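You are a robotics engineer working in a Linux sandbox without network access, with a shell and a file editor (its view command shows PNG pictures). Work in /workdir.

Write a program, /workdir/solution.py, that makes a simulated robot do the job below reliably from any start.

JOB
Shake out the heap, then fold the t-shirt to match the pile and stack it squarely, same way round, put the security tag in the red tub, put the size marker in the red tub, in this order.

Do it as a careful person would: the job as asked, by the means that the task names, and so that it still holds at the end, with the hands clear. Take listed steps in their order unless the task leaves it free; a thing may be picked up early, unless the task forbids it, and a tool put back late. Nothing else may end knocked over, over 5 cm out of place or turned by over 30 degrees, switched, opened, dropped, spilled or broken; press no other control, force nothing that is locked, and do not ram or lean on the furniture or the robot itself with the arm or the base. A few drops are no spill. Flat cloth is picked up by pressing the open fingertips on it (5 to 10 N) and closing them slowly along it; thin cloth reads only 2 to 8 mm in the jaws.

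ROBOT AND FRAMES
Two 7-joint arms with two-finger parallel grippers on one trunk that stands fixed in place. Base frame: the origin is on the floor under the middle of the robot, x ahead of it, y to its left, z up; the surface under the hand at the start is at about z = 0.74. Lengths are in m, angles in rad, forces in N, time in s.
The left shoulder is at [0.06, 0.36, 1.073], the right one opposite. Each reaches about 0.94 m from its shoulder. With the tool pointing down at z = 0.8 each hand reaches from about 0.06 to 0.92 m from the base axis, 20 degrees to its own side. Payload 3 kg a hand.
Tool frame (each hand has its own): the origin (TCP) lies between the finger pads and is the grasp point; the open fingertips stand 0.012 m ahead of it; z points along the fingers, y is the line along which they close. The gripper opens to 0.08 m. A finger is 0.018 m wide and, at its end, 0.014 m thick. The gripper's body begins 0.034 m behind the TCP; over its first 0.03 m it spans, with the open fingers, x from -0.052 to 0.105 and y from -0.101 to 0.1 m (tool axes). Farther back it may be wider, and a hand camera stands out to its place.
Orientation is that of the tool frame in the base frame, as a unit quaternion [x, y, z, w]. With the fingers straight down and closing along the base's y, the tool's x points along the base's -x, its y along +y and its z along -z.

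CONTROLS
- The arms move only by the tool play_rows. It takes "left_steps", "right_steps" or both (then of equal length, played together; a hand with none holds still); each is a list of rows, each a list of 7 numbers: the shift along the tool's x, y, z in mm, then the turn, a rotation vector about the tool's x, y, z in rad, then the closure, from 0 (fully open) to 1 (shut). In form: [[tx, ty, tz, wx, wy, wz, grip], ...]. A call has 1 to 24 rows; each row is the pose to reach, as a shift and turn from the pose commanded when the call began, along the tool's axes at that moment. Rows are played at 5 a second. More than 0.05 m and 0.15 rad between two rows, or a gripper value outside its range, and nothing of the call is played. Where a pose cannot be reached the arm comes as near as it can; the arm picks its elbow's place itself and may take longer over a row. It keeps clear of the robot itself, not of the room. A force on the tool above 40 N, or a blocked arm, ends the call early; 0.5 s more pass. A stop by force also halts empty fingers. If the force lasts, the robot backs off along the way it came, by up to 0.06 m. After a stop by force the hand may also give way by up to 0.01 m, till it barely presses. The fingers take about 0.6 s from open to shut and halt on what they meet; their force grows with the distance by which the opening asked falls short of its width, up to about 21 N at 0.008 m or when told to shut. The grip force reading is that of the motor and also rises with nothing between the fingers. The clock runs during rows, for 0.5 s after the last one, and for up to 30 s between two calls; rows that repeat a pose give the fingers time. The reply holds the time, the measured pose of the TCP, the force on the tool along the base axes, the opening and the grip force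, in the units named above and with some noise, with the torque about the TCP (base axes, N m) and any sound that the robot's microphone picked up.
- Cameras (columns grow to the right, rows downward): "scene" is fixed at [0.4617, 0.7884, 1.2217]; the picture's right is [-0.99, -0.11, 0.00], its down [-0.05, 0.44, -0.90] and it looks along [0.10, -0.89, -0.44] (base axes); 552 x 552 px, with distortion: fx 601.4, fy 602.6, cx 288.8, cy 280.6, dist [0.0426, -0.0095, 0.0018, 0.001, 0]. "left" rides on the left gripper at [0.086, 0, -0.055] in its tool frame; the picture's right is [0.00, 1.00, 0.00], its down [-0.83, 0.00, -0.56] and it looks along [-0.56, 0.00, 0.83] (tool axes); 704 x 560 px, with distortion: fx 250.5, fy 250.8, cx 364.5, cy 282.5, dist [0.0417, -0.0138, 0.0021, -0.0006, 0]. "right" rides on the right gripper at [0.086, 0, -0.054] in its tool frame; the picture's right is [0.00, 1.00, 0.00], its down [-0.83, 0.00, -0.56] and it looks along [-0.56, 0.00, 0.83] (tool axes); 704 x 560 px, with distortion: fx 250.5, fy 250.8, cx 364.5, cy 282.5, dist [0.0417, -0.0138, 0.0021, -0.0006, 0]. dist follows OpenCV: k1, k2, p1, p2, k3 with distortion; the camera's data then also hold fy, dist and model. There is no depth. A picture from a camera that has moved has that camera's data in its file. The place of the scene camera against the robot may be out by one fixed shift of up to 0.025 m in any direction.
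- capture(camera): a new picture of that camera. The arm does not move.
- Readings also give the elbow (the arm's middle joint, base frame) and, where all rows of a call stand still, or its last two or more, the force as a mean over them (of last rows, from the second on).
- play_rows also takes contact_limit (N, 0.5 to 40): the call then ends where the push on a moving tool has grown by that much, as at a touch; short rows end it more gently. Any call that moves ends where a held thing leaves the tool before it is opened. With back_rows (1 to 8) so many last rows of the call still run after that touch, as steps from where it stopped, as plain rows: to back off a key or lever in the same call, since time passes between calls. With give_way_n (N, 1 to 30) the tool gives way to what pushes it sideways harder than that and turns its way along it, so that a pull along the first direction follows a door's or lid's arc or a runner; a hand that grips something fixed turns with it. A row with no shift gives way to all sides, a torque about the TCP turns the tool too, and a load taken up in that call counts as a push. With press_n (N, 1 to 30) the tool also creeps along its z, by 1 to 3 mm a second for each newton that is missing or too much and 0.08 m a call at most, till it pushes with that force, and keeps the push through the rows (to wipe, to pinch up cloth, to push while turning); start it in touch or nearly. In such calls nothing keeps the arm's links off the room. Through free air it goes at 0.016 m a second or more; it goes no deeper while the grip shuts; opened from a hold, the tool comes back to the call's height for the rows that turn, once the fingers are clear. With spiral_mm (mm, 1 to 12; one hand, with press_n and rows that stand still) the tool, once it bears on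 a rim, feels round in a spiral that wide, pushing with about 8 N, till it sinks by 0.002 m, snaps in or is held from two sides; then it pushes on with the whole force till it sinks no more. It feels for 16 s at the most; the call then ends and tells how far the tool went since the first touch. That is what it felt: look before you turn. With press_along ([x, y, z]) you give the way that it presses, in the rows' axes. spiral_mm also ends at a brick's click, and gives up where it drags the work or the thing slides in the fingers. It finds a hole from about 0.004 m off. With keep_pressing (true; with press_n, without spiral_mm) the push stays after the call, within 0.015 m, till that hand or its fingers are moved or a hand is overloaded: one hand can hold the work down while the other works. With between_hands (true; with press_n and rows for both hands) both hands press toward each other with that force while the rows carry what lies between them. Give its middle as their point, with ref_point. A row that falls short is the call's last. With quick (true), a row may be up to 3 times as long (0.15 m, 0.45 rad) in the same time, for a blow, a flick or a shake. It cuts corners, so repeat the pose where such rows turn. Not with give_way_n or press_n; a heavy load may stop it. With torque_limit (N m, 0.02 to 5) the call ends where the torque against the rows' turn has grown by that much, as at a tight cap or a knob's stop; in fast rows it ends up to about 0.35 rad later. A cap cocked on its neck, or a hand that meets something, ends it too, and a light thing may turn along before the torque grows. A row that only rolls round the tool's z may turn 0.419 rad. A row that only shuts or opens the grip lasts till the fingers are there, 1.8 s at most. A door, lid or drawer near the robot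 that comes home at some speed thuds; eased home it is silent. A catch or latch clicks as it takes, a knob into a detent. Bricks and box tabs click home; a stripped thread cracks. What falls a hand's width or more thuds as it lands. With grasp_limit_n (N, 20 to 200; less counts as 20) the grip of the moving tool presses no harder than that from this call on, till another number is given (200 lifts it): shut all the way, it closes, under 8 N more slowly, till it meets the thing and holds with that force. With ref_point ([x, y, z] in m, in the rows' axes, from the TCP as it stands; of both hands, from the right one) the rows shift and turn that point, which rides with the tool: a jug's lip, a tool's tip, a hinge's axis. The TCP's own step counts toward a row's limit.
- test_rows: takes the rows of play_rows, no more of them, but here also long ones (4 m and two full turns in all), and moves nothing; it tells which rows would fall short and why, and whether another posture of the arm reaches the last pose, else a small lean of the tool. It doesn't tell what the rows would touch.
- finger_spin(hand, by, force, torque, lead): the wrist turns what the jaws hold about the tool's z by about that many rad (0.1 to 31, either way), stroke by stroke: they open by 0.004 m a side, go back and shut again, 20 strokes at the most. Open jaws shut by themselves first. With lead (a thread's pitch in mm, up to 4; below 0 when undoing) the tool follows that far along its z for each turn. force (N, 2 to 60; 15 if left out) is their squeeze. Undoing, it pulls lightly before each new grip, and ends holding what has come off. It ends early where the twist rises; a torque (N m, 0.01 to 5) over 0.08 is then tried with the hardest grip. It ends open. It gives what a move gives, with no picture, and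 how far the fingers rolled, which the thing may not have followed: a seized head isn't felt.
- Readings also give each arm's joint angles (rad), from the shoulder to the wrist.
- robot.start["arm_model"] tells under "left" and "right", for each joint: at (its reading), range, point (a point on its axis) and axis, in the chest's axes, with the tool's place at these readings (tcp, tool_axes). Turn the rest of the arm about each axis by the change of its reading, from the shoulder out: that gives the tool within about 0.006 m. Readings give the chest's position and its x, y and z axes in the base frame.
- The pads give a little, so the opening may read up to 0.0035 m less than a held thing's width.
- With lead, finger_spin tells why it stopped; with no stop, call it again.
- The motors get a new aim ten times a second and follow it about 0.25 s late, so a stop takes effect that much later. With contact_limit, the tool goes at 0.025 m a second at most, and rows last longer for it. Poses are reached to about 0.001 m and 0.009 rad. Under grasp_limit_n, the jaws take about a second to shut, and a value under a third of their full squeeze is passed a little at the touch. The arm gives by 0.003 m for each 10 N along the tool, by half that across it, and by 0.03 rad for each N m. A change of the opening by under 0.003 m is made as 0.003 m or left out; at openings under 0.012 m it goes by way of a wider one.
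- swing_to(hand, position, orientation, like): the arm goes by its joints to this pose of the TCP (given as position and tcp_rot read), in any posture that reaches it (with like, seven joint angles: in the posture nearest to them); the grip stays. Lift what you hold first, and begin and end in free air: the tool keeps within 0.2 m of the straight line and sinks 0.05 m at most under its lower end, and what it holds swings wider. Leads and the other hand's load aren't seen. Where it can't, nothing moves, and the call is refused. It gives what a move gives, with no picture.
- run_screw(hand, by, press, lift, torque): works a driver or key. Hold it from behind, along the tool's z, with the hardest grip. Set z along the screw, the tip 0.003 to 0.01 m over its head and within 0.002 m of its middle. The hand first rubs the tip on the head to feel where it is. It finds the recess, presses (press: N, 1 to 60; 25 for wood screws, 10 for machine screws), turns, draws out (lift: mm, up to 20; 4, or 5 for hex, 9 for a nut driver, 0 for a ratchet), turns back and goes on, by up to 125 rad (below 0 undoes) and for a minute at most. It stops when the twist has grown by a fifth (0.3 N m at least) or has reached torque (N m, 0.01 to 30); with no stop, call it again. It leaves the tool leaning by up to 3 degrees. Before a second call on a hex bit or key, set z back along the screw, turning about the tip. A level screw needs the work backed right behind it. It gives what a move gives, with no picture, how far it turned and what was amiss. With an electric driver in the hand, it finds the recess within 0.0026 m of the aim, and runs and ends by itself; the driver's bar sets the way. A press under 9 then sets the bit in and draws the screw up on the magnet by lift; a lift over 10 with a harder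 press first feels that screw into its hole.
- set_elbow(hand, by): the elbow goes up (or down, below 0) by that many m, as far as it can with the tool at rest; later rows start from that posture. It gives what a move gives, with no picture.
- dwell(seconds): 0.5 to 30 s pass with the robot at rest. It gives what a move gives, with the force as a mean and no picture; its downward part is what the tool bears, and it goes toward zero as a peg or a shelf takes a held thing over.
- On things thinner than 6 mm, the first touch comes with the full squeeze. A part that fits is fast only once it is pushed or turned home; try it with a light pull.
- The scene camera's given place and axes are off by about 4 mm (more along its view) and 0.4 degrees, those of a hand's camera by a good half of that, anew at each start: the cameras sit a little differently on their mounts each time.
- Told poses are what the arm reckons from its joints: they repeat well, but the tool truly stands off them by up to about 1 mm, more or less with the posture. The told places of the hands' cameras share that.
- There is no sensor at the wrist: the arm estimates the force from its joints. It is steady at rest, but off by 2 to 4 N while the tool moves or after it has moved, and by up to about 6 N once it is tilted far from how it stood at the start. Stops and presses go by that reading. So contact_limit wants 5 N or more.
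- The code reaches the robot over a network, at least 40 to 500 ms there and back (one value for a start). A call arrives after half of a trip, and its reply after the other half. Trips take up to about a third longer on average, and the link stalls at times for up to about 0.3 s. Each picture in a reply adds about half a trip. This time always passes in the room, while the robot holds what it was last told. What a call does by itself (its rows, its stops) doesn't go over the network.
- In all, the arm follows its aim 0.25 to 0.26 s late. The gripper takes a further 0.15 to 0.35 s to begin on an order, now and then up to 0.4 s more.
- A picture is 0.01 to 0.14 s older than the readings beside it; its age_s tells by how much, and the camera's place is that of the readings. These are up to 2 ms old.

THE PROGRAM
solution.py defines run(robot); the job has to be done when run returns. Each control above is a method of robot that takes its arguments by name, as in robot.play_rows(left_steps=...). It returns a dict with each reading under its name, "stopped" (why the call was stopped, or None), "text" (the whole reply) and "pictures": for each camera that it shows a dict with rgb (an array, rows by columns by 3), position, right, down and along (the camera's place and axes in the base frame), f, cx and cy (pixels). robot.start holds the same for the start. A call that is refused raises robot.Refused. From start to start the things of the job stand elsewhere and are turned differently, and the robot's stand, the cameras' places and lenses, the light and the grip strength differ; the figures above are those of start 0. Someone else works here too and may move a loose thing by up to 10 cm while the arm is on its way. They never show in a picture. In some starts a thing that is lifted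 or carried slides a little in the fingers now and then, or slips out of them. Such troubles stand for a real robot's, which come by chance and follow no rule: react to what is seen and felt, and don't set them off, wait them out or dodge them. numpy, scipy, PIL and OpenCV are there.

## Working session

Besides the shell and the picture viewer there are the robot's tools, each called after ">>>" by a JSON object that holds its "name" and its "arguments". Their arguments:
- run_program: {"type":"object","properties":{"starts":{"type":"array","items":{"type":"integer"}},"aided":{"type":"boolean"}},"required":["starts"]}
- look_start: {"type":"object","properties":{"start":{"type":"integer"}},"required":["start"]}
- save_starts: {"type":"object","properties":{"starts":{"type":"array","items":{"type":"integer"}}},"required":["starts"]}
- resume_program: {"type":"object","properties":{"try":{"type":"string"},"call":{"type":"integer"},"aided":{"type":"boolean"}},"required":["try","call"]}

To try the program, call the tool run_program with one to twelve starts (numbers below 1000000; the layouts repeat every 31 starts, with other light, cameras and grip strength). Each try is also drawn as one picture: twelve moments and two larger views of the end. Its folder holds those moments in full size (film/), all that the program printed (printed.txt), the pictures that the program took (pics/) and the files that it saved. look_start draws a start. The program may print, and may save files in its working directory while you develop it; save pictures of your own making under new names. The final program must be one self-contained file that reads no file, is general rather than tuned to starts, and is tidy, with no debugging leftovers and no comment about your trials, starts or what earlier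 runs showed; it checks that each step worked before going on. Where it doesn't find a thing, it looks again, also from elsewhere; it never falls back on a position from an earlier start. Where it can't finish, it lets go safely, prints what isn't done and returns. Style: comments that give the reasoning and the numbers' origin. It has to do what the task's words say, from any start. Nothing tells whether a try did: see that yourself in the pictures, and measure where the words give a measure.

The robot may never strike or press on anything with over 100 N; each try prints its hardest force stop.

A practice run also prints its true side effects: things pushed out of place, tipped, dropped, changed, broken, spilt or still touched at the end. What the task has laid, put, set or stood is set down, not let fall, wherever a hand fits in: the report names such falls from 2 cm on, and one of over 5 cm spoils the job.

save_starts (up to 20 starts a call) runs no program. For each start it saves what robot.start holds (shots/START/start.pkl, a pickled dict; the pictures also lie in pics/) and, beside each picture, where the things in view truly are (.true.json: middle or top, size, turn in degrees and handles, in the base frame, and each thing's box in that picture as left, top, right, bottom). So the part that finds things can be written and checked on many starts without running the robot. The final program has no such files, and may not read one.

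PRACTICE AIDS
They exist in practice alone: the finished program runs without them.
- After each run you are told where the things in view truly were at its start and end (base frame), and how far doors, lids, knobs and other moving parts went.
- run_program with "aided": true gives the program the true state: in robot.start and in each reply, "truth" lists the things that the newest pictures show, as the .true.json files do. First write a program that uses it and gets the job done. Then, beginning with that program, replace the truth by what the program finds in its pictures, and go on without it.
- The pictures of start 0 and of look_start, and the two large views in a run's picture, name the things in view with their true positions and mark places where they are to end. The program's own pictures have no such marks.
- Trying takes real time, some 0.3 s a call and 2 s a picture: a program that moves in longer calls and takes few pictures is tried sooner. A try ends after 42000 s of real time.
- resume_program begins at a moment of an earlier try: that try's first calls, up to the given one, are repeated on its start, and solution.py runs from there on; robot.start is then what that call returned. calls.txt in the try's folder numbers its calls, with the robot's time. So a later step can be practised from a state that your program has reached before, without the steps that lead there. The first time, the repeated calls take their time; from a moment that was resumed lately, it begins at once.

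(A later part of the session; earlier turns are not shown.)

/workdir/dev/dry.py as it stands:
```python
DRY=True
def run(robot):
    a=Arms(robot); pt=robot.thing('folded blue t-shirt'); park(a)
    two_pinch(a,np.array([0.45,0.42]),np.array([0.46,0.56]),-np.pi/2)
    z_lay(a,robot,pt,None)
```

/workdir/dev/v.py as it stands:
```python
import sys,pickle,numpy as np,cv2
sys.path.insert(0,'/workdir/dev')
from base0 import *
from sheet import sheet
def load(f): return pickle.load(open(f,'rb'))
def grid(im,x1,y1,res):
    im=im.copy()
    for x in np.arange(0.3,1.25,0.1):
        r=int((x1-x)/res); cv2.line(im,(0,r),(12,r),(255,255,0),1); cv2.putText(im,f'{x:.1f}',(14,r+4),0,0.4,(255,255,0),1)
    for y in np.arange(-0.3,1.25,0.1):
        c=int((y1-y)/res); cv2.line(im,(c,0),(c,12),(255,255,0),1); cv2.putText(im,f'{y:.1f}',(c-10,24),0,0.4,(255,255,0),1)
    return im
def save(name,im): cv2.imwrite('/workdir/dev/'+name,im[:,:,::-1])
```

```bash
cd /workdir && cat src/c_job.py
```

```text
STATION = np.array([0.445, 0.40])
STRIP_HALF = 0.089
HEM_ANGLES = np.arange(-1.0, 0.25, 0.04)
HEM_HOLD = 0.296


class Line:
    def __init__(self, far, inward, drift=0.0):
        self.far = np.array(far)
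        self.inward = unit(np.array(inward))
        self.across = left_of(-self.inward)
        self.drift = drift

    def point(self, run, width=0.0):
        return self.far + run * self.inward + (width + self.drift * run) * self.across


HEM_LINE = Line([0.70, 0.25], [-0.894, 0.447])
WIDE_LINE = Line([0.665, 0.24], [-0.92, 0.39], 0.08)


class Job:
    def __init__(self, robot):
        self.arms = Arms(robot)
        self.pile = None
        self.left_turn = 0.0

    # ---- looking ----

    def picture_from(self, position, lean=-0.25):
        here = self.arms.position("left")
        rise = [(at(here, max(here[2], 0.85)),)] * int(here[2] < 0.85)
        self.arms.move(left=rise + [(position, reaching("left", position, tool(0, lean)), OPEN, 0.1)])
        return self.arms.look("left")

    def survey(self, y=0.55):
        return Cloth(self.picture_from(np.array([0.66, y, 1.12])), self.pile)

    def locate_pile(self):
        guesses = [self.pile.centre] if self.pile else []
        for guess in guesses + [np.array([0.58, y]) for y in (0.1, 0.25, -0.05)]:
            for _ in range(2):
                picture = self.picture_from(at(guess + [0.07, 0], 1.07))
                pile = find_pile(picture)
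                if pile is None:
                    break
                if length(pile.centre - guess) < 0.04:
                    self.pile = pile
                    log("pile", pile.centre.round(3), round(bearing(pile.along), 3), round(pile.long, 3), round(pile.wide, 3), T_pile())  #dev
                    return picture
                guess = pile.centre
        raise Mishap("the pile was not found")

    def pile_left(self):
        return self.pile.corners()[:, 1].max()

    # ---- single moves ----

    def park_right(self):
        self.arms.swing("right", [0.45, -0.28, 1.05], FINGERS_DOWN, [0, 0, 0, 2.2, 0, 0.95, 0])

    def ready_right(self):
        position = np.array([0.38, 0.1, 1.0])
        rot = stretched_right(position, 0.45)
        try:
            self.arms.swing("right", position, rot, [0.7, 0.1, 0.2, 2.3, -0.3, 0.2, -2.8])
        except Mishap:
            log("no swing")  #dev
            self.arms.move(right=[(position, rot)])

    def pinch(self, hand, xy, rot, gap, floor=TABLE_Z):
        arms, grip, back = self.arms, opening(gap), -rot[:, 2]
        edge = 0.009 * np.sign(np.round(rot[2, 0], 2)) * rot[:, 0]
        touch = at(xy, floor + 0.004) + 0.012 * back + edge
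        arms.move(**{hand: [(touch + 0.1 * back, rot, grip, 0.1), (touch + 0.025 * back,),
                            (touch + 0.007 * back, None, None, 0.012)]})
        here = arms.position(hand)
        arms.play({hand: [(here, rot, grip)] * 3 + [(here, rot, SHUT)]}, press_n=7,
                  press_along=list(map(float, rot.T @ -UP)))
        log("pinch", hand[0], T_what(xy), f"g{arms.gap(hand) * 1000:.1f}")  #dev
        if DRY: return True  #dev
        return 0.001 < arms.gap(hand) < 0.02

    def pinch_left(self, xy, closing, gap=0.04, later=0.0, floor=TABLE_Z):
        yaw = left_yaw(xy, closing, later)
        self.left_turn = yaw + later
        rot = tool(yaw)
        if wrist_span("left", at(xy, floor + 0.015), rot) > 0.708:
            rot = tool(yaw, 0.3 * np.sign(heading(yaw) @ (xy - SHOULDER["left"][:2])))
        return self.pinch("left", xy, rot, gap, floor)

    def right_can_pinch(self, xy):
        body = xy + np.array([[0.072, -0.08], [0.0, -0.045]])
        return (0.79 < length(xy - SHOULDER["right"][:2]) < 0.866 and length(xy - STATION) < 0.12
                and xy[0] > TABLE_EDGE + 0.008 and self.pile.outside(body).min() > 0.012)

    def pinch_right(self, xy, gap=0.04):
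        lean = np.interp(length(xy - SHOULDER["right"][:2]), (0.8, 0.86), (0.3, 0.6))
        return self.pinch("right", xy, stretched_right(at(xy, 0), lean), gap)

    def stroke(self, xy, shift, spin=0.0, gap=0.03, closing=None):
        arms, grip = self.arms, opening(gap)
        yaw = left_yaw(xy, left_of(shift) if closing is None else closing, spin)
        arms.move(left=[(at(xy, 0.85), tool(yaw), grip, 0.1), (at(xy, 0.775),), (at(xy, 0.759), None, None, 0.012)])
        z = arms.position("left")[2]
        shares = np.linspace(0, 1, int(length(shift) / 0.015) + 2)
        arms.play({"left": [(at(xy + k * shift, z), tool(yaw + k * spin), grip) for k in [0, *shares]]}, press_n=4)
        log("stroke", xy.round(2), shift.round(2), round(spin, 2))  #dev

    def pinch_outline(self, choose, cloth=None, hold=None):
        """Pinch, with the left hand, the point of the outline that `choose` picks."""
        for attempt in range(4):
            cloth = cloth or self.survey()
            point = choose(cloth)
            inward = cloth.inward(point)
            if point[0] < TABLE_EDGE + 0.004 and attempt < 2:
                on_table = cloth.points[cloth.points[:, 0] > TABLE_EDGE + 0.03]
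                if len(on_table):
                    self.stroke(on_table[length(on_table - point).argmin()], np.array([0.08, 0.0]))
                    cloth = None
                    continue
            if length(point - self.arms.position("right")[:2]) < 0.2:
                raise Mishap("the place to pinch is too near the other hand")
            later = 0.0
            if hold is not None:
                later = wrap(bearing(hold) - bearing(point - self.arms.position("right")[:2]))
            if self.pinch_left(point + (0.014 + 0.004 * attempt) * inward, inward, later=later):
                return point
            self.arms.move(left=[(None, None, 0.4)])
            cloth = None
        raise Mishap("the cloth could not be pinched")

    def shake(self, xy, drop):
        top = at(xy, TABLE_Z + drop + 0.04)
        rot = reaching("left", top + 0.02 * UP, tool(-0.6))
        here = self.arms.position("left")
        self.arms.move(left=[(at(here, max(here[2], 0.9)), None, None, 0.05), (top, rot, None, 0.08)])
        self.arms.play({"left": [(top + dz * UP, rot, SHUT) for dz in (-0.1, -0.1, 0.02, 0.02, -0.1, -0.1, 0, 0, 0, 0)]},
                       quick=True)
        self.check_hold("left")

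    def check_hold(self, *hands):
        if DRY: return  #dev
        for hand in hands:
            if self.arms.gap(hand) < 0.0008:
                raise Mishap(f"the shirt slipped from the {hand} hand")

    def shake_and_trail(self, drop):
        start = np.array([0.56, min(self.pile_left() + 0.06, 0.3)])
        way = unit(np.array([0.1, 1.0]))
        self.shake(start, drop)
        end = at(start + (drop + 0.07) * way, 0.77)
        self.arms.move(left=[(at(start + 0.11 * way, TABLE_Z + drop - 0.02),),
                             (end - at(0.03 * way, 0), reaching("left", end, tool(-0.6)), None, 0.06), (end,),
                             (None, None, 0.35)])
        return end[:2]

    def hand_over(self):
        arms = self.arms
        meet = np.array([0.55, 0.36, 0.975])
        out = unit(meet[:2] - SHOULDER["right"][:2])
        giving, taking = tool(bearing(out) - np.pi, 0.9), stretched_right(meet, 1.1)
        grasp = meet + 0.018 * giving[:, 2] - 0.016 * UP + 0.004 * taking[:, 2]
        back = -at(out, 0)
        arms.move(left=[(meet, giving, None, 0.05), (None,)],
                  right=[(grasp + 0.2 * back + 0.03 * UP, taking, 0.2, 0.05), (grasp + 0.1 * back, None, None, 0.1)])
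        arms.move(right=[(grasp + 0.04 * back,), (grasp, None, None, 0.02), (None, None, SHUT)])
        log("handover", f"g{arms.gap('right') * 1000:.1f}")  #dev
        self.check_hold("right")
        arms.move(left=[(None, None, 0.4)])
        arms.move(left=[(meet - 0.07 * giving[:, 2],), ([0.63, 0.56, 1.1], tool(-1.0), OPEN, 0.1)])

    def move_right(self, position, pace=0.03):
        position = np.array(position)
        self.arms.move(right=[(position, stretched_right(position), None, pace)])

    # ---- the shirt between both hands ----

    def pair_pose(self, line, run, z, width):
        right, left = at(line.point(run), z), at(line.point(run, width), z)
        return (right, stretched_right(right), SHUT), (left, reaching("left", left, tool(self.left_turn)), SHUT)

    def pair_to(self, line, width, *stops, pace=0.045):
        poses = [self.pair_pose(line, run, z, width) for run, z in stops]
        self.arms.move(right=[(*right, pace) for right, _ in poses], left=[(*left, pace) for _, left in poses])

    def lift_pair(self, width):
        arms = self.arms
        right, left = self.pair_pose(HEM_LINE, 0.22, 1.19, width)
        lifted = {hand: at(arms.position(hand), max(arms.position(hand)[2], 0.88)) for hand in SHOULDER}
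        arms.move(right=[(lifted["right"], None, None, 0.06), (*right, 0.06)],
                  left=[(lifted["left"], None, None, 0.06), (*left, 0.06)])
        self.check_hold("left", "right")

    def pull_taut(self):
        """Lift the shirt by both hands and part them till it is taut. Returns the width to hold it at."""
        arms = self.arms
        apart = lambda: length(arms.position("left") - arms.position("right"))
        start = np.clip(apart() - 0.04, 0.22, 0.35)
        self.lift_pair(start)
        if DRY: return 0.41  #dev
        widths = np.arange(start + 0.006, 0.42, 0.006)
        arms.play({"left": [self.pair_pose(HEM_LINE, 0.22, 1.19, w)[1] for w in widths]}, contact_limit=5)
        log("taut", round(start, 2), round(apart(), 3), "stop" * bool(arms.state["stopped"]))  #dev
        self.check_hold("left", "right")
        return max(0.22, apart() - (0.03 if arms.state["stopped"] else 0.005))

    def lay(self, line, width, runs, heights):
        shares = np.linspace(0, 1, 14)[1:]
        self.pair_to(line, width, *[(np.interp(k, (0, 1), runs), np.interp(k ** 1.25, (0, 1), heights)) for k in shares],
                     pace=0.048)

    def release(self, **wipes):
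        arms = self.arms
        arms.move(**{hand: [(None, None, 0.72)] for hand in wipes})
        ends = {hand: arms.position(hand) + at(wipe, 0) for hand, wipe in wipes.items()}
        arms.move(**{hand: [(end, None, None, 0.012), (end - 0.09 * arms.rotation(hand)[:, 2],)]
                     for hand, end in ends.items()})

    def put_down_left(self, wipe):
        here = self.arms.position("left")
        rot = reaching("left", at(here, 0.77), tool(self.left_turn))
        self.arms.move(left=[(at(here, 0.768 + 0.1 * np.hypot(*rot[:2, 2])), rot, None, 0.03)])
        self.release(left=wipe)

    def drop_right(self):
        arms = self.arms
        arms.move(right=[(None, None, 0.4)])
        here = arms.position("right")
        back = here - 0.05 * arms.rotation("right")[:, 2]
        clear = at(here[:2] - 0.13 * unit((here - SHOULDER["right"])[:2]), 0.95)
        arms.move(right=[(back, None, None, 0.03), (clear, stretched_right(clear, 0.25), None, 0.07)])
        self.ready_right()

    def lay_by_hem(self):
        line, width = HEM_LINE, HEM_HOLD
        self.lift_pair(width)
        self.pair_to(line, width, (0.45, 1.18), (0.45, 1.18), (0.45, 1.18), (0.43, 1.08))
        self.lay(line, width, (0.43, 0.012), (1.08, 0.802))
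        self.check_hold("left", "right")
        lowest = 0.78 if self.pile_left() < 0.22 else 0.802
        right, _ = self.pair_pose(line, 0.012, lowest, width)
        _, left = self.pair_pose(line, -0.01, 0.768, width)
        self.arms.move(right=[(*right, 0.02)], left=[(*left, 0.02)])
        self.release(left=-0.025 * line.inward, right=0.025 * heading(-0.9))
        self.move_right([0.55, 0.05, 0.98], 0.07)
        self.park_right()

    def lay_wide(self):
        line, width = WIDE_LINE, self.pull_taut()
        self.pair_to(line, width, (0.34, 1.19), (0.34, 1.19), (0.34, 1.19), (0.33, 1.10))
        self.lay(line, width, (0.33, 0.0), (1.10, 0.83))
        self.put_down_left(0.02 * line.across)
        return width

    # ---- step 1: shake out and open out ----

    def lift_heap(self):
        for z in (0.812, 0.79, 0.77):
            picture = self.picture_from(np.array([0.72, self.pile.centre[1] + 0.3, 1.1]))
            centre = Cloth(picture, self.pile, 0.785).points.mean(0)
            log("heap", centre.round(3), T_shirt())  #dev
            self.arms.move(left=[(at(centre, 0.9), reaching("left", at(centre, 0.9), tool()), 0.3, 0.1),
                                 (at(centre, z), None, None, 0.03), (None, None, SHUT)])
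            if self.arms.gap("left") > 0.001:
                return
            self.arms.move(left=[(None, None, 0.3)])
        raise Mishap("the heap could not be gripped")

    def pinch_far_corner(self, released):
        self.pinch_outline(lambda cloth: cloth.best(-cloth.cover - (length(cloth.outline - released) < 0.1)))
        released = self.shake_and_trail(0.5)
        self.pinch_outline(lambda cloth: cloth.best(length(cloth.outline - released) - 0.1 * cloth.cover))

    def pinch_diagonal(self):
        self.shake(np.array([0.62, 0.7]), 0.5)
        self.ready_right()
        self.hand_over()
        self.move_right([0.54, 0.28, 0.93])
        held = self.arms.position("right")[:2]
        self.pinch_outline(lambda cloth: cloth.best(length(cloth.outline - held) - 0.1 * cloth.cover
                                                    - (cloth.outline[:, 1] < 0.45)), None, HEM_LINE.across)

    def open_out(self):
        line = WIDE_LINE
        for attempt in range(3):
            width = self.lay_wide()
            cloth = self.survey()
            across, depth = (cloth.points - line.far) @ line.across, (cloth.points - line.far) @ line.inward
            right, left = (depth[abs(across - a) < 0.03].max(initial=0) for a in (0.08, width - 0.08))
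            misfit, _ = find_hem(cloth, HEM_ANGLES)
            log("wide area", round(cloth.area, 3), "depths", round(right, 2), round(left, 2), "hem", round(misfit * 1e4, 1))  #dev
            if misfit > 5.5e-4 and left > right + 0.025:
                self.pinch_outline(lambda cloth: cloth.corner(line.inward + 0.5 * line.across), cloth, HEM_LINE.across)
                continue
            self.drop_right()
            if misfit <= 5.5e-4:
                return
            if attempt == 2:
                break
            self.pinch_outline(lambda cloth: cloth.corner(line.inward - 0.5 * line.across))
            self.arms.move(left=[(at(self.arms.position("left"), 0.85),)])
            self.hand_over()
            self.move_right([0.56, 0.28, 0.9])
            beyond = line.point(-0.03, width + 0.1)
            self.pinch_outline(lambda cloth: cloth.best(-length(cloth.outline - beyond) - 0.05 * cloth.cover),
                               None, HEM_LINE.across)
        raise Mishap("the shirt did not open out")

    def take_hem(self):
        for _ in range(6):
            cloth = self.survey()
            misfit, (right, left) = find_hem(cloth, HEM_ANGLES)
            log("hem", round(misfit * 1e4, 1), right.round(3), left.round(3))  #dev
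            if misfit > 15e-4:
                raise Mishap("the hem does not lie free")
            across = unit(left - right)
            up = -left_of(across)
            spot = right + 0.013 * up + 0.012 * across
            shift = STATION - spot
            if self.right_can_pinch(spot):
                if self.pinch_right(spot, 0.036):
                    break
                self.release(right=np.zeros(2))
                self.ready_right()
            elif shift @ across > 0.015 and spot[0] > TABLE_EDGE + 0.008:
                self.stroke(left + 0.025 * (up - across), (shift @ across + 0.005) * across)
            elif shift @ up > 0:
                self.stroke(right + 0.07 * up + 0.03 * across, shift + 0.01 * up)
            else:
                self.stroke(right + 0.025 * (up + across), shift)
        else:
            raise Mishap("the right hem corner could not be pinched")
        later = wrap(bearing(HEM_LINE.across) - bearing(across))
        for inset in (0.013, 0.02):
            if self.pinch_left(left + inset * up - 0.012 * across, up, 0.036, later):
                return
            self.release(left=np.zeros(2))
        raise Mishap("the left hem corner could not be pinched")

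    def front_is_up(self, fit):
        neck = fit.point(0.395)
        front, back = neck_seams(self.picture_from(at(neck + [0.04, 0], 0.92)), neck, fit.up)
        log("seams", round(front, 3), round(back, 3), T_face())  #dev
        return front > 0.04

    # ---- step 2: fold ----

    def fitted(self):
        cloth = self.survey(0.5)
        fit = Fit(cloth, np.pi + np.arange(-0.7, 0.4, 0.025))
        log("fit", round(float(fit.misfit), 3), fit.point(0.415).round(3), round(wrap(bearing(fit.up) - np.pi), 2), "area", round(cloth.area, 3))  #dev
        if fit.misfit > 0.2:
            raise Mishap("the shirt does not lie flat")
        return cloth, fit

    def draw_onto_table(self):
        neck = np.array([0.437, max(0.5, self.pile_left() + 0.26)])
        hem = neck + 0.415 * heading(-0.1)
        smoothed = 0
        for _ in range(7):
            cloth, fit = self.fitted()
            error = neck - fit.point(0.415)
            corners = [cloth.corner(side * fit.side - fit.up) for side in (-1, 1)]
            if error[0] > 0.015 or length(hem - fit.hem) > 0.07:
                spin = 0.7 * wrap(bearing(neck - hem) - bearing(fit.up))
                self.stroke(fit.point(0.04), hem - fit.hem, spin, FULL_GAP, fit.side)
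            elif error[1] > 0.015:
                sleeve = cloth.corner(-fit.side + 0.3 * fit.up)
                self.stroke(sleeve + 0.03 * cloth.inward(sleeve), np.array([max(error[0], 0), error[1] + 0.01]))
            elif smoothed < 2 and (fit.misfit > 0.05 or length(corners[0] - corners[1]) < 0.29):
                corner = corners[smoothed]
                outward = unit(corner - fit.point(0.1))
                self.stroke(corner - 0.028 * outward, 0.025 * outward)
                smoothed += 1
            else:
                break
        return cloth, fit

    def turn_flap(self, edge, out, travel, height):
        grasp = edge - 0.009 * out
        if not self.pinch_left(grasp, out, 0.03):
            return self.arms.move(left=[(None, None, 0.5)])
        z = self.arms.position("left")[2]
        angles = np.linspace(0, np.pi, max(7, int(length(travel) / 0.018)))[1:]
        arc = [at(grasp + travel * (1 - np.cos(a)) / 2, z + (0.768 - z) * a / np.pi + height * np.sin(a)) for a in angles]
        self.arms.move(left=[(point,) for point in arc])
        self.release(left=-min(0.05, 0.4 * length(travel) + 0.01) * out)

    def fold_sides(self, cloth, fit):
        for side in (1, -1):
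            out = side * fit.side
            for _ in range(4):
                up = (cloth.outline - fit.hem) @ fit.up
                beyond = (cloth.outline - fit.hem) @ out - STRIP_HALF
                log("profile", side, [int(1000 * beyond[abs(up - h) < 0.015].max(initial=-0.1)) for h in (0.03, 0.1, 0.2, 0.28, 0.33, 0.38)])  #dev
                sleeve = np.argmax(np.where((up > 0.27) & (up < 0.32), beyond, -1))
                upper = np.argmax(np.where(up > 0.2, beyond, -1))
                lower = np.argmax(np.where((up > 0.025) & (up < 0.06), beyond, -1))
                if beyond[sleeve] > 0.095:
                    depth = beyond[sleeve]
                    self.turn_flap(cloth.outline[sleeve], out, 0.042 * fit.up - (2 * depth - 0.069) * out, 0.55 * depth - 0.006)
                elif beyond[upper] > 0.024:
                    pick = sleeve if beyond[sleeve] > beyond[upper] - 0.015 else upper
                    depth = beyond[pick]
                    self.turn_flap(cloth.outline[pick], out, 0.01 * fit.up - (2 * depth - 0.025) * out, 0.5 * depth + 0.01)
                elif beyond[lower] > 0.024:
                    depth = beyond[lower]
                    self.turn_flap(cloth.outline[lower], out, -(2 * depth - 0.025) * out, 0.4 * depth + 0.005)
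                else:
                    break
                cloth = self.survey(0.5)
            else:
                raise Mishap("a side could not be folded in")
        return cloth

    def shoulders(self, cloth):
        strip = Box(cloth.points)
        along = (cloth.outline - strip.centre) @ strip.along
        across = (cloth.outline - strip.centre) @ strip.across
        band = across[abs(along - along.min() - 0.075) < 0.025]
        spots = [cloth.best(np.where(abs(across - a) < 0.004, -along, -9)) + 0.014 * strip.along
                 for a in (band.min() + 0.018, band.max() - 0.018)]
        log("strip", round(strip.long, 3), round(strip.wide, 3), round(np.ptp(band), 3), spots[0].round(3))  #dev
        return strip, *spots

    def take_shoulders(self):
        self.locate_pile()
        for attempt in range(5):
            strip, right, left = self.shoulders(self.survey(0.5))
            if attempt == 0:
                self.ready_right()
            if not self.right_can_pinch(right) or left[0] < TABLE_EDGE + 0.008:
                shift = STATION - right
                shift[0] = max(shift[0], TABLE_EDGE + 0.015 - left[0])
                spin = -(shift @ strip.across) / 0.38
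                self.stroke((right + left) / 2 + 0.09 * strip.along, shift - 0.09 * -spin * strip.across, spin, FULL_GAP, strip.along)
            elif self.pinch_right(right):
                break
            else:
                self.release(right=np.zeros(2))
        else:
            raise Mishap("the right shoulder could not be pinched")
        later = bearing(self.pile.along) - bearing(strip.along)
        for deeper in (0, 0.008):
            if self.pinch_left(left + deeper * strip.along, strip.along, later=later):
                return
            self.release(left=np.zeros(2))
        raise Mishap("the left shoulder could not be pinched")

    def lay_on_pile(self):
        arms, pile = self.arms, self.pile
        right, left = arms.position("right")[:2], arms.position("left")[:2]
        width, middle, facing = length(left - right), (left + right) / 2, bearing(left - right) - np.pi / 2
        rots = {hand: arms.rotation(hand) for hand in SHOULDER}

        def carry(*stops):
            routes = {"left": [], "right": []}
            for xy, z, angle, pace in stops:
                for hand, side in (("left", 1), ("right", -1)):
                    position = at(xy + side * width / 2 * left_of(heading(angle)), z)
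                    rot = reaching(hand, position, turn((angle - facing) * UP) @ rots[hand])
                    routes[hand].append((position, rot, None, pace))
            arms.move(**routes)

        def over_pile(along, above, pace=0.025):
            return pile.centre + along * pile.along, PILE_TOP + above, bearing(pile.along), pace

        carry((middle, 0.79, facing, 0.02), (middle + [0.04, -0.015], 0.95, facing, 0.04),
              (middle + [0.07, -0.09], 1.23, facing, 0.04), *[over_pile(0.075, 0.455, 0.03)] * 7)
        self.check_hold("left", "right")
        T_snap(arms, "hang")  #dev
        carry(over_pile(0.055, 0.428, 0.02), over_pile(-0.14, 0.22))
        T_snap(arms, "half")  #dev
        carry(over_pile(-0.05, 0.183), over_pile(0.03, 0.113), over_pile(0.078, 0.04, 0.02), over_pile(0.078, 0.04))
        self.release(left=0.05 * pile.along, right=0.05 * pile.along)
        arms.move(right=[(arms.position("right") + [-0.05, -0.12, 0.05],)])
        self.park_right()

    def let_go(self):
        arms = self.arms
        holding = [hand for hand in SHOULDER if arms.grip[hand] > 0.9 and arms.gap(hand) > 0.0008]
        if len(holding) == 2:
            arms.move(right=[(None, None, 0.3)])
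        for hand in SHOULDER:
            if hand not in holding[:1]:
                arms.move(**{hand: [(None, None, 0.3), (at(arms.position(hand), max(arms.position(hand)[2], 0.93)),)]})
        if holding == ["right"]:
            arms.move(left=[([0.6, 0.75, 1.1], tool(-0.6), None, 0.08)])
            for position in (at(arms.position("right"), 1.2), [0.5, 0.43, 1.2], [0.5, 0.43, 1.0], [0.55, 0.36, 0.83]):
                self.move_right(position, 0.045)
            self.release(right=np.zeros(2))
        self.park_right()
        if "left" in holding:
            self.shake_and_trail(0.5)
        arms.swing("left", [0.66, 0.55, 1.12], tool(0, -0.25), [-0.2, 0.5, -0.2, 1.2, 0, 1.7, -0.4])

    def lay_face_down(self, released):
        self.pinch_far_corner(released)
        for _ in range(3):
            self.pinch_diagonal()
            self.open_out()
            self.take_hem()
            self.lay_by_hem()
            cloth, fit = self.draw_onto_table()
            if not self.front_is_up(fit):
                return cloth, fit
            self.pinch_outline(lambda cloth: cloth.corner(-fit.up - fit.side), cloth)
        raise Mishap("the shirt does not come to lie on its front")

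    def fold_and_stack(self):
        for attempt in range(ATTEMPTS):
            try:
                released = np.zeros(2)
                if attempt == 0:
                    self.lift_heap()
                    released = self.shake_and_trail(0.36)
                self.fold_sides(*self.lay_face_down(released))
                self.take_shoulders()
                self.lay_on_pile()
                self.picture_from(at(self.pile.centre + [0.07, 0], 1.07))
                T_snap(self.arms, "end")  #dev
                return True
            except Mishap as mishap:
                log("MISHAP", mishap)  #dev
                if attempt + 1 == ATTEMPTS: return False  #dev
                self.let_go()
        return False


def run(robot):
    job = Job(robot)
    job.park_right()
    job.locate_pile()
    job.fold_and_stack()
```

```bash
cd /workdir && cat src/z_dev.py; cat src/dry.py; cat dev/brief.py; cat dev/tp.py
```

```text
# ---- development hooks (not part of the final program) ----
import pickle as _pk, time as _tm, builtins as _bi
_T0=_tm.time(); _NOW={'t':0.0,'n':0,'truth':None,'shirt':None,'pile':None}
def log(*a):
    with open('log.txt','a') as f: _bi.print(f"[{_NOW['t']:6.1f}s c{_NOW['n']} r{_tm.time()-_T0:.0f}]",*a,file=f)
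def _thing(name):
    t=[t for t in (_NOW['truth'] or []) if t['name']==name and 'centre' in t]
    return max(t,key=lambda t:t['centre'][2]) if t else None
def T_pile():
    t=_thing('folded blue t-shirt'); return t and (t['centre'][:2],round(np.radians(t['yaw']+90),3))
def T_shirt(): return _NOW['shirt'] and _NOW['shirt']['centre']
def _C(): t=_NOW['shirt']; return np.array(t['own_corners']+[t['neck']])[:,:2]
def T_what(p):
    if not _NOW['shirt']: return '?'
    D=length(_C()-p); o=np.argsort(D)
    return '/'.join(f"{['h0','h1','s2','s3','n'][k]}:{int(D[k]*100)}" for k in o[:3] if k==o[0] or D[k]<0.08)
def T_face():
    if not _NOW['shirt']: return '?'
    C=_C(); v=C[4]-C[:2].mean(0); return ('h0-left' if left_of(v)@(C[0]-C[1])>0 else 'h0-right')+f" neck {C[4]}"
def T_snap(arms,txt):
    arms.look('scene'); t=_thing('blue t-shirt'); log(txt,t and {k:t[k] for k in (('own_corners','neck','corners','top_z') if txt=='end' else ('own_corners',))})
class _Spy:
    def __init__(s,robot): s._r=robot; s.start=robot.start; s.Refused=robot.Refused; s._k=0; _NOW['truth']=robot.start.get('truth'); _NOW['shirt']=_thing('blue t-shirt')
    def __getattr__(s,name):
        fn=getattr(s._r,name)
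        def call(**kw):
            r=fn(**kw); _NOW['t']=r.get('time',_NOW['t']); _NOW['n']+=1
            if name=='capture':
                s._k+=1; cam=kw['camera']; _NOW['truth']=r.get('truth'); t=_thing('blue t-shirt'); _NOW['shirt']=t or _NOW['shirt']
                _pk.dump(dict(r['pictures'][cam],truth=r.get('truth'),state={k:v for k,v in r.items() if k not in('pictures','truth','text')}),open(f'p{s._k:02d}_{cam}.pkl','wb'))
                log('picture',s._k,cam,*([f"open {t['lies_open']} top {t['top_z']}"] if t else []))
            elif name in('play_rows','swing_to'):
                o={k:v for k,v in kw.items() if not k.endswith('_steps') and k not in('press_along','orientation','like','position')}
                with open('moves.txt','a') as f:
                    _bi.print(_NOW['n'],r['time'],o,*[f"| {h[0]} n{len(kw.get(h+'_steps',''))} {r[h+'_position']} gap {r[h+'_finger_gap']} F {r[h+'_contact_force']} q {r[h+'_joint angles']}" for h in('left','right') if h+'_steps' in kw or kw.get('hand')==h],file=f)
                    extra=[l for l in r['text'].split('\n') if not l.startswith(('left_','right_','time','chest')) and 'allow a turn' not in l]
                    if extra: _bi.print('     ',extra,file=f)
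                if r['stopped']: log('STOP',r['stopped'][:110])
            return r
        return call
_run=run
def run(robot):
    import traceback
    try: _run(_Spy(robot))
    except Exception: log(traceback.format_exc()); _bi.print('EXC',traceback.format_exc()[-250:])

DRY=True; ATTEMPTS=1
def run(robot):
    job=Job(robot); a=job.arms
    def step(name,f,*x):
        try: f(*x); log('ok',name)
        except Mishap as m: log('FAIL',name,m)
    job.park_right(); job.locate_pile()
    job.lift_heap(); job.shake(np.array([0.6,0.5]),0.3); a.move(left=[([0.72,0.72,0.95],tool(-0.6)),([0.80,0.74,0.8],tool(-0.3,0.6)),(None,None,0.2),([0.66,0.55,0.95],tool(0))])
    job.pinch_left(np.array([0.55,0.5]),np.array([0,1.])); step('trail',job.shake_and_trail,0.5)
    job.pinch_left(np.array([0.55,0.4]),np.array([0,1.])); step('shake',job.shake,np.array([0.62,0.7]),0.5); job.ready_right(); step('ho',job.hand_over); job.move_right([0.54,0.28,0.93])
    job.survey(); job.pinch_left(np.array([0.55,0.6]),np.array([0,1.]),later=-0.3); step('wide',job.lay_wide); step('drop',job.drop_right)
    job.survey(); step('pC',job.pinch_left,np.array([0.53,job.pile_left()+0.03 if job.pile_left()>0.25 else 0.27]),np.array([1,0.3])); a.move(left=[(at(a.position('left'),0.85),)]); step('ho',job.hand_over); step('drop',job.drop_right)
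    for xy in ([0.43,0.39],[0.49,0.385],[0.5,0.31],[0.45,0.33]):
        xy=np.array(xy); log(xy,job.right_can_pinch(xy))
        if job.right_can_pinch(xy): job.survey(); step('pr',job.pinch_right,xy); job.release(right=np.zeros(2)); job.ready_right()
    step('pr',job.pinch_right,STATION); job.pinch_left(np.array([0.55,0.66]),np.array([1,-0.4])); step('far',job.lay_by_hem)
    step('pH',job.pinch_left,np.array([0.84,0.53]),np.array([-1,-0.6])); step('letgo',job.let_go)
import sys,glob,re
only=sys.argv[2].split(',') if len(sys.argv)>2 else None
for d in sorted(glob.glob(f'/workdir/runs/{sys.argv[1]}_start*'),key=lambda d:int(d.split('start')[1])):
    if only and d.split('start')[1] not in only: continue
    out=[]
    for l in open(d+'/log.txt'):
        m=re.match(r'\[\s*([\d.]+)s c(\d+) r\d+\] (.*)',l)
        if not m:
            if 'Error' in l or 'Mishap:' in l: out.append(l.strip()[-70:])
            continue
        t,c,x=m.groups(); w=x.split()
        if w[0]=='picture': out.append(f"[p{w[1]} c{c} {w[4] if len(w)>4 else ''}]")
        elif w[0] in('pile','heap'): out=[] if float(t)<30 else out
        elif w[0] in('STOP','Traceback'):
            if 'as much as was asked' not in x and w[0]=='STOP': out.append(x[:70])
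        else: out.append(x.replace('pinch l ','L:').replace('pinch r ','R:').replace('handover ','HO:'))
    print('#'+d.split('start')[-1],t+'s:',' '.join(out))
import sys,glob,re
sys.path.insert(0,'/workdir/dev'); sys.path.insert(0,'/workdir')
from v import load,save,sheet
import numpy as np,cv2,solution as S
# tp.py out cols cell run:start:p-p ...   fixed frame x .36...95, y .1...95
def top(f,cell,centre=(0.64,0.5),half=(0.29,0.36)):
    p=load(f); t=[t for t in (p.get('truth') or []) if t['name']=='blue t-shirt']
    v=S.TopView(p,np.array(centre),half,cell=cell); im=v.rgb.astype(np.uint8).copy()
    def px(q): u=(np.array(q[:2])-v.xy[0,0])/cell; return (int(u[1]),int(u[0]))
    if t:
        for k,q in enumerate(t[0]['own_corners']+[t[0]['neck']]):
            cv2.circle(im,px(q),4,[(255,0,0),(255,128,0),(0,255,0),(0,255,255),(255,255,0)][k],-1 if q[2]<0.8 else 1)
    r=p['state'].get('right_position')
    if r: cv2.drawMarker(im,px(r),(255,0,255),0,10,1)
    im=im[::-1,::-1].copy()
    cv2.putText(im,f.split('/')[-2].split('start')[-1]+' '+f.split('/')[-1][:3]+(f" {t[0]['lies_open']}" if t else ''),(3,14),0,0.45,(0,0,0),1)
    return im
def files(specs):
    out=[]
    for s in specs:
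        run,st,ps=s.split(':')
        for a in st.split(','):
            for p in ps.split(','):
                al=sorted(glob.glob(f'/workdir/runs/{run}_start{a}/p*_*.pkl'))
                if p.startswith('L'): out.append([f for f in al if 'left' in f][-int(p[1:] or 1)]); continue
                lo,hi=(p.split('-')*2)[:2] if '-' not in p else p.split('-')
                out+=[f for f in al if int(lo)<=int(f.split('/')[-1][1:3])<=int(hi)]
    return out
if __name__=='__main__':
    out,cols,cell=sys.argv[1],int(sys.argv[2]),float(sys.argv[3])
    save(out,sheet([top(f,cell) for f in files(sys.argv[4:])],cols))
```

```bash
cd /workdir && python3 dev/brief.py 024 | cut -c1-900; cat dev/t_face.py; cat dev/t_wide.py | head -40
```

```text
#0 131.0s: [p3 c11 0.3] L:s3:0 g3.7 [p4 c18 0.37] L:h1:0 g3.1 HO:g4.8 [p5 c30 0.29] L:s3:0 g2.7 taut 0.35 0.416  [p6 c41 0.57] wide area 0.091 depths 0.22 0.16 hem 15.0 [p7 c46 0.6] L:s2:0 g2.7 MISHAP the right hand fell short
#1 187.9s: [p3 c11 0.3] L:s2:1 g2.0 [p4 c18 0.38] L:h0:1 g2.2 HO:g5.9 [p5 c30 0.34] L:s2:0 g4.5 taut 0.35 0.416  [p6 c41 0.67] wide area 0.102 depths 0.26 0.2 hem 14.9 [p7 c46 0.73] L:s3:2 g4.2 HO:g7.0 [p8 c56 0.48] L:s2:2 g3.1 taut 0.33 0.415  [p9 c67 0.58] wide area 0.088 depths 0.22 0.18 hem 2.2 [p10 c72 0.62] hem 2.4 [0.482 0.352] [0.63  0.608] R:h0:2 g4.5 L:h1:2 g8.4 STOP stopped in row 4 (left hand): the held thing left the tool; the c MISHAP stopped in row 4 (left hand): the held thing left the tool; the commanded pose is now the measured one
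#2 201.1s: [p4 c13 0.3] L:n:4/s2:7 g2.4 [p5 c20 0.31] L:h0:1/h1:3 g3.3 HO:g7.0 [p6 c32 0.23] L:n:5/s2:5 g4.0 taut 0.25 0.347 stop [p7 c43 0.42] wide area 0.07 depths 0.22 0.17 hem 17.6 [p8 c48 0.46] L:s3:1 g2.4 HO:g3.1 [p9 c58 0.3] L:s2:8 g2.9 taut 0.22 0.379 stop [p10 c70 0.56] wide area 0.09 depths 0.24 0.21 hem 3.5 [p11 c75 0.58] hem 3.8 [0.466 0.376] [0.636 0.624] R:h0:1 g3.3 L:h1:0 g3.3 [p12 c89 0.95] fit 0.027 [0.444 0.564] -0.5 area 0.142 stroke [0.77 0.38] [0.04 0.09] 0.28 [p13 c93 0.94] fit 0.029 [0.453 0.553] -0.22 area 0.141 [p14 c95 0.94] seams 0.092 0.065 h0-left neck [0.444 0.568] MISHAP the left hand fell short
#3 116.9s: [p4 c13 0.35] L:s2:1 g3.0 [p5 c20 0.37] L:h0:1 g4.1 HO:g4.8 [p6 c32 0.25] L:s2:1 g2.6 taut 0.34 0.417  [p7 c43 0.62] wide area 0.09 depths 0.25 0.18 hem 16.8 [p8 c48 0.66] L:s3:0 g2.2 MISHAP the right hand fell short
#4 239.2s: [p4 c13 0.31] L:s2:1 g3.1 [p5 c20 0.32] L:h0:1 g2.4 HO:g4.1 [p6 c32 0.31] L:s2:1 g3.7 taut 0.35 0.415  [p7 c43 0.64] wide area 0.096 depths 0.28 0.22 hem 13.6 [p8 c48 0.67] L:s3:1 g2.4 HO:g5.1 [p9 c58 0.48] L:s2:2 g3.1 taut 0.35 0.414  [p10 c69 0.66] wide area 0.101 depths 0.25 0.23 hem 0.0 [p11 c74 0.67] hem -0.0 [0.454 0.374] [0.604 0.648] R:h0:1 g2.4 L:h1:2 g2.7 [p12 c88 0.98] fit 0.038 [0.44  0.568] -0.5 area 0.146 stroke [0.77 0.39] [0.05 0.09] 0.28 [p13 c92 0.99] fit 0.041 [0.446 0.553] -0.25 area 0.149 [p14 c94 0.99] seams 0.089 0.049 h0-left neck [0.435 0.555] MISHAP the left hand fell short
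#5 203.8s: [p3 c11 0.32] L:s3:0/h0:6 g3.4 [p4 c18 0.43] L:s2:1/h1:6 g3.4 HO:g6.5 [p5 c30 0.32] L:h0:0 g2.4 taut 0.31 0.415  [p6 c41 0.52] wide area 0.083 depths 0.2 0.21 hem 12.3 [p7 c46 0.58] L:n:4 g2.1 HO:g3.3 [p8 c56 0.28] L:h0:2 g3.7 taut 0.27 0.388 stop [p9 c67 0.48] wide area 0.078 depths 0.18 0.13 hem 35.0 [p10 c72 0.51] L:s2:0 g4.6 HO:g6.1 [p11 c82 0.27] L:h0:2 g3.2 taut 0.28 0.414  [p12 c93 0.37] wide area 0.059 depths 0.11 0.1 hem 11.7 MISHAP the shirt did not open out
#6 162.1s: [p4 c13 0.33] L:s2:1 g2.2 [p5 c20 0.38] L:h0:1 g1.9 HO:g4.3 [p6 c32 0.31] L:s2:0/n:4 g3.1 taut 0.35 0.414  [p7 c43 0.42] wide area 0.067 depths 0.14 0.11 hem 17.9 [p8 c48 0.44] L:h1:1/s3:6 g2.7 HO:g2.6 [p9 c58 0.23] L:s2:1/n:1 g3.6 taut 0.22 0.34 stop [p10 c69 0.53] wide area 0.088 depths 0.19 0.19 hem 12.8 [p11 c74 0.54] L:h0:2 g2.0 MISHAP the right hand fell short
#13 111.4s: [p4 c13 0.3] L:s3:1/h0:7 g3.1 [p5 c20 0.48] L:h1:1/s2:6 g2.9 HO:g6.2 [p6 c32 0.33] L:s3:1 g2.7 taut 0.35 0.416  [p7 c43 0.5] wide area 0.081 depths 0.2 0.11 hem 14.1 [p8 c48 0.54] L:s2:1 g2.2 MISHAP the right hand fell short
#14 289.0s: [p4 c13 0.3] L:s2:0 g1.8 [p5 c20 0.39] L:h0:0 g1.8 HO:g3.8 [p6 c32 0.31] L:s2:1/n:4 g2.8 taut 0.35 0.414  [p7 c43 0.41] wide area 0.064 depths 0.14 0.1 hem 22.4 [p8 c48 0.44] L:h1:0 g2.4 HO:g2.4 [p9 c58 0.25] L:s2:1/n:4 g3.5 taut 0.22 0.359 stop [p10 c69 0.67] wide area 0.112 depths 0.27 0.27 hem 22.1 [p11 c74 0.72] L:s3:1 g2.1 HO:g3.2 [p12 c84 0.44] L:s2:6 g3.8 taut 0.26 0.383 stop [p13 c95 0.64] wide area 0.102 depths 0.26 0.26 hem 0.2 [p14 c100 0.66] hem 0.0 [0.44  0.356] [0.554 0.624] R:h0:1 g2.8 L:h1:2 g4.2 [p15 c114 0.93] fit 0.047 [0.439 0.576] -0.52 area 0.14 stroke [0.76 0.39] [0.05 0.09] 0.3 [p16 c118 0.92] fit 0.05 [0.457 0.553] -0.22 area 0.139 [p17 c120 0.92] seams 0.086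 0.065 h0-left neck [0.456 0.564] MISHAP the left hand fell short
#27 60.4s: [p4 c13 0.29] L:s3:0 g1.9 [p5 c20 0.48] L:h1:1 g1.8 STOP stopped in row 8 (left hand): the held thing left the tool; the c MISHAP stopped in row 8 (left hand): the held thing left the tool; the commanded pose is now the measured one
import sys,time; sys.path.insert(0,'/workdir/dev')
from t_wide import *
from v import save,sheet
import cv2
ims=[]
for spec in sys.argv[1:]:
    run,st,k=spec.split(':'); d=f'/workdir/runs/{run}_start{st}'; p=load(f'{d}/p{int(k):02d}_left.pkl'); c=S.Cloth(p,pile_of(d)); W=S.WIDE_LINE
    T=[t for t in p['truth'] if t['name']=='blue t-shirt'][0]; C=np.array(T['own_corners']+[T['neck']])[:,:2]
    t=time.time(); res=[]
    deep=c.outline[(c.outline-W.far)@W.inward>0.08]
    for q in deep[::20]:
        up=-c.inward(q); f,b=S.neck_seams(p,q-0.02*up,up); res.append((f,b,S.length(q-C[4])))
    res=np.array(res); i=res[:,0].argmax(); near=res[res[:,2]<0.04]
    print(spec,'max',res[i].round(3),'at neck',near[:,0].max(initial=0).round(3),'else',res[res[:,2]>0.08][:,0].max(initial=0).round(3),round(time.time()-t,1))
    v=S.TopView(p,C[4],(0.1,0.1),cell=0.001); im=v.rgb.astype(np.uint8)[::-1,::-1].copy(); cv2.putText(im,spec,(3,14),0,0.45,(0,0,0),1); ims.append(im)
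save('o.png',sheet(ims,8))
import sys,glob,re
sys.path.insert(0,'/workdir/dev'); sys.path.insert(0,'/workdir')
from v import load
import numpy as np, solution as S
def pile_of(d):
    best=None
    for f in sorted(glob.glob(d+'/p0[12]_left.pkl')):
        b=S.find_pile(load(f))
        if b is not None and (best is None or np.linalg.norm(load(f)['position'][1]-b.centre[1])<0.05): best=b
    return best
def wide_pics(run):
    for d in sorted(glob.glob(f'/workdir/runs/{run}_start*'),key=lambda d:int(d.split('start')[1])):
        L=open(d+'/log.txt').read().split('\n'); pile=pile_of(d)
        for i,l in enumerate(L):
            if 'wide area' in l:
                k=int(L[i-1].split('picture ')[1].split()[0]); yield d,k,pile,l
if __name__=='__main__':
  W=S.WIDE
  for d,k,pile,l in wide_pics(sys.argv[1]):
    c=S.Cloth(load(f'{d}/p{k:02d}_left.pkl'),pile)
    r,le=(c.corner(W.inward+s*0.5*W.across) for s in(-1,1))
    al=(c.points-W.far)@W.across; de=(c.points-W.far)@W.inward
    prof=[int(100*de[abs(al-a)<0.01].max(initial=0)) for a in np.arange(0.03,0.46,0.05)]
    r2,l2=(c.corner(W.inward+s*0.9*W.across) for s in(-1,1))
    u=S.unit(l2-r2); n=-S.left_of(u); a=(c.view.xy-r2)@u; b=(c.view.xy-r2)@n; Lh=S.length(l2-r2)
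    inside=(a>0.02)&(a<Lh-0.02)&(b>0.012)&(b<0.1)&~c.on_pile; front=(b<-0.015)
    print(d.split('start')[1],k,*l.split()[-2:],prof,'al',round((r-W.far)@W.across,2),round((le-W.far)@W.across,2),'L',round(Lh,3),'fill',c.mask[inside].mean().round(3),'front',round((c.mask&front).sum()*0.04,1),'deepc',al[de>0.12].mean().round(3))
```

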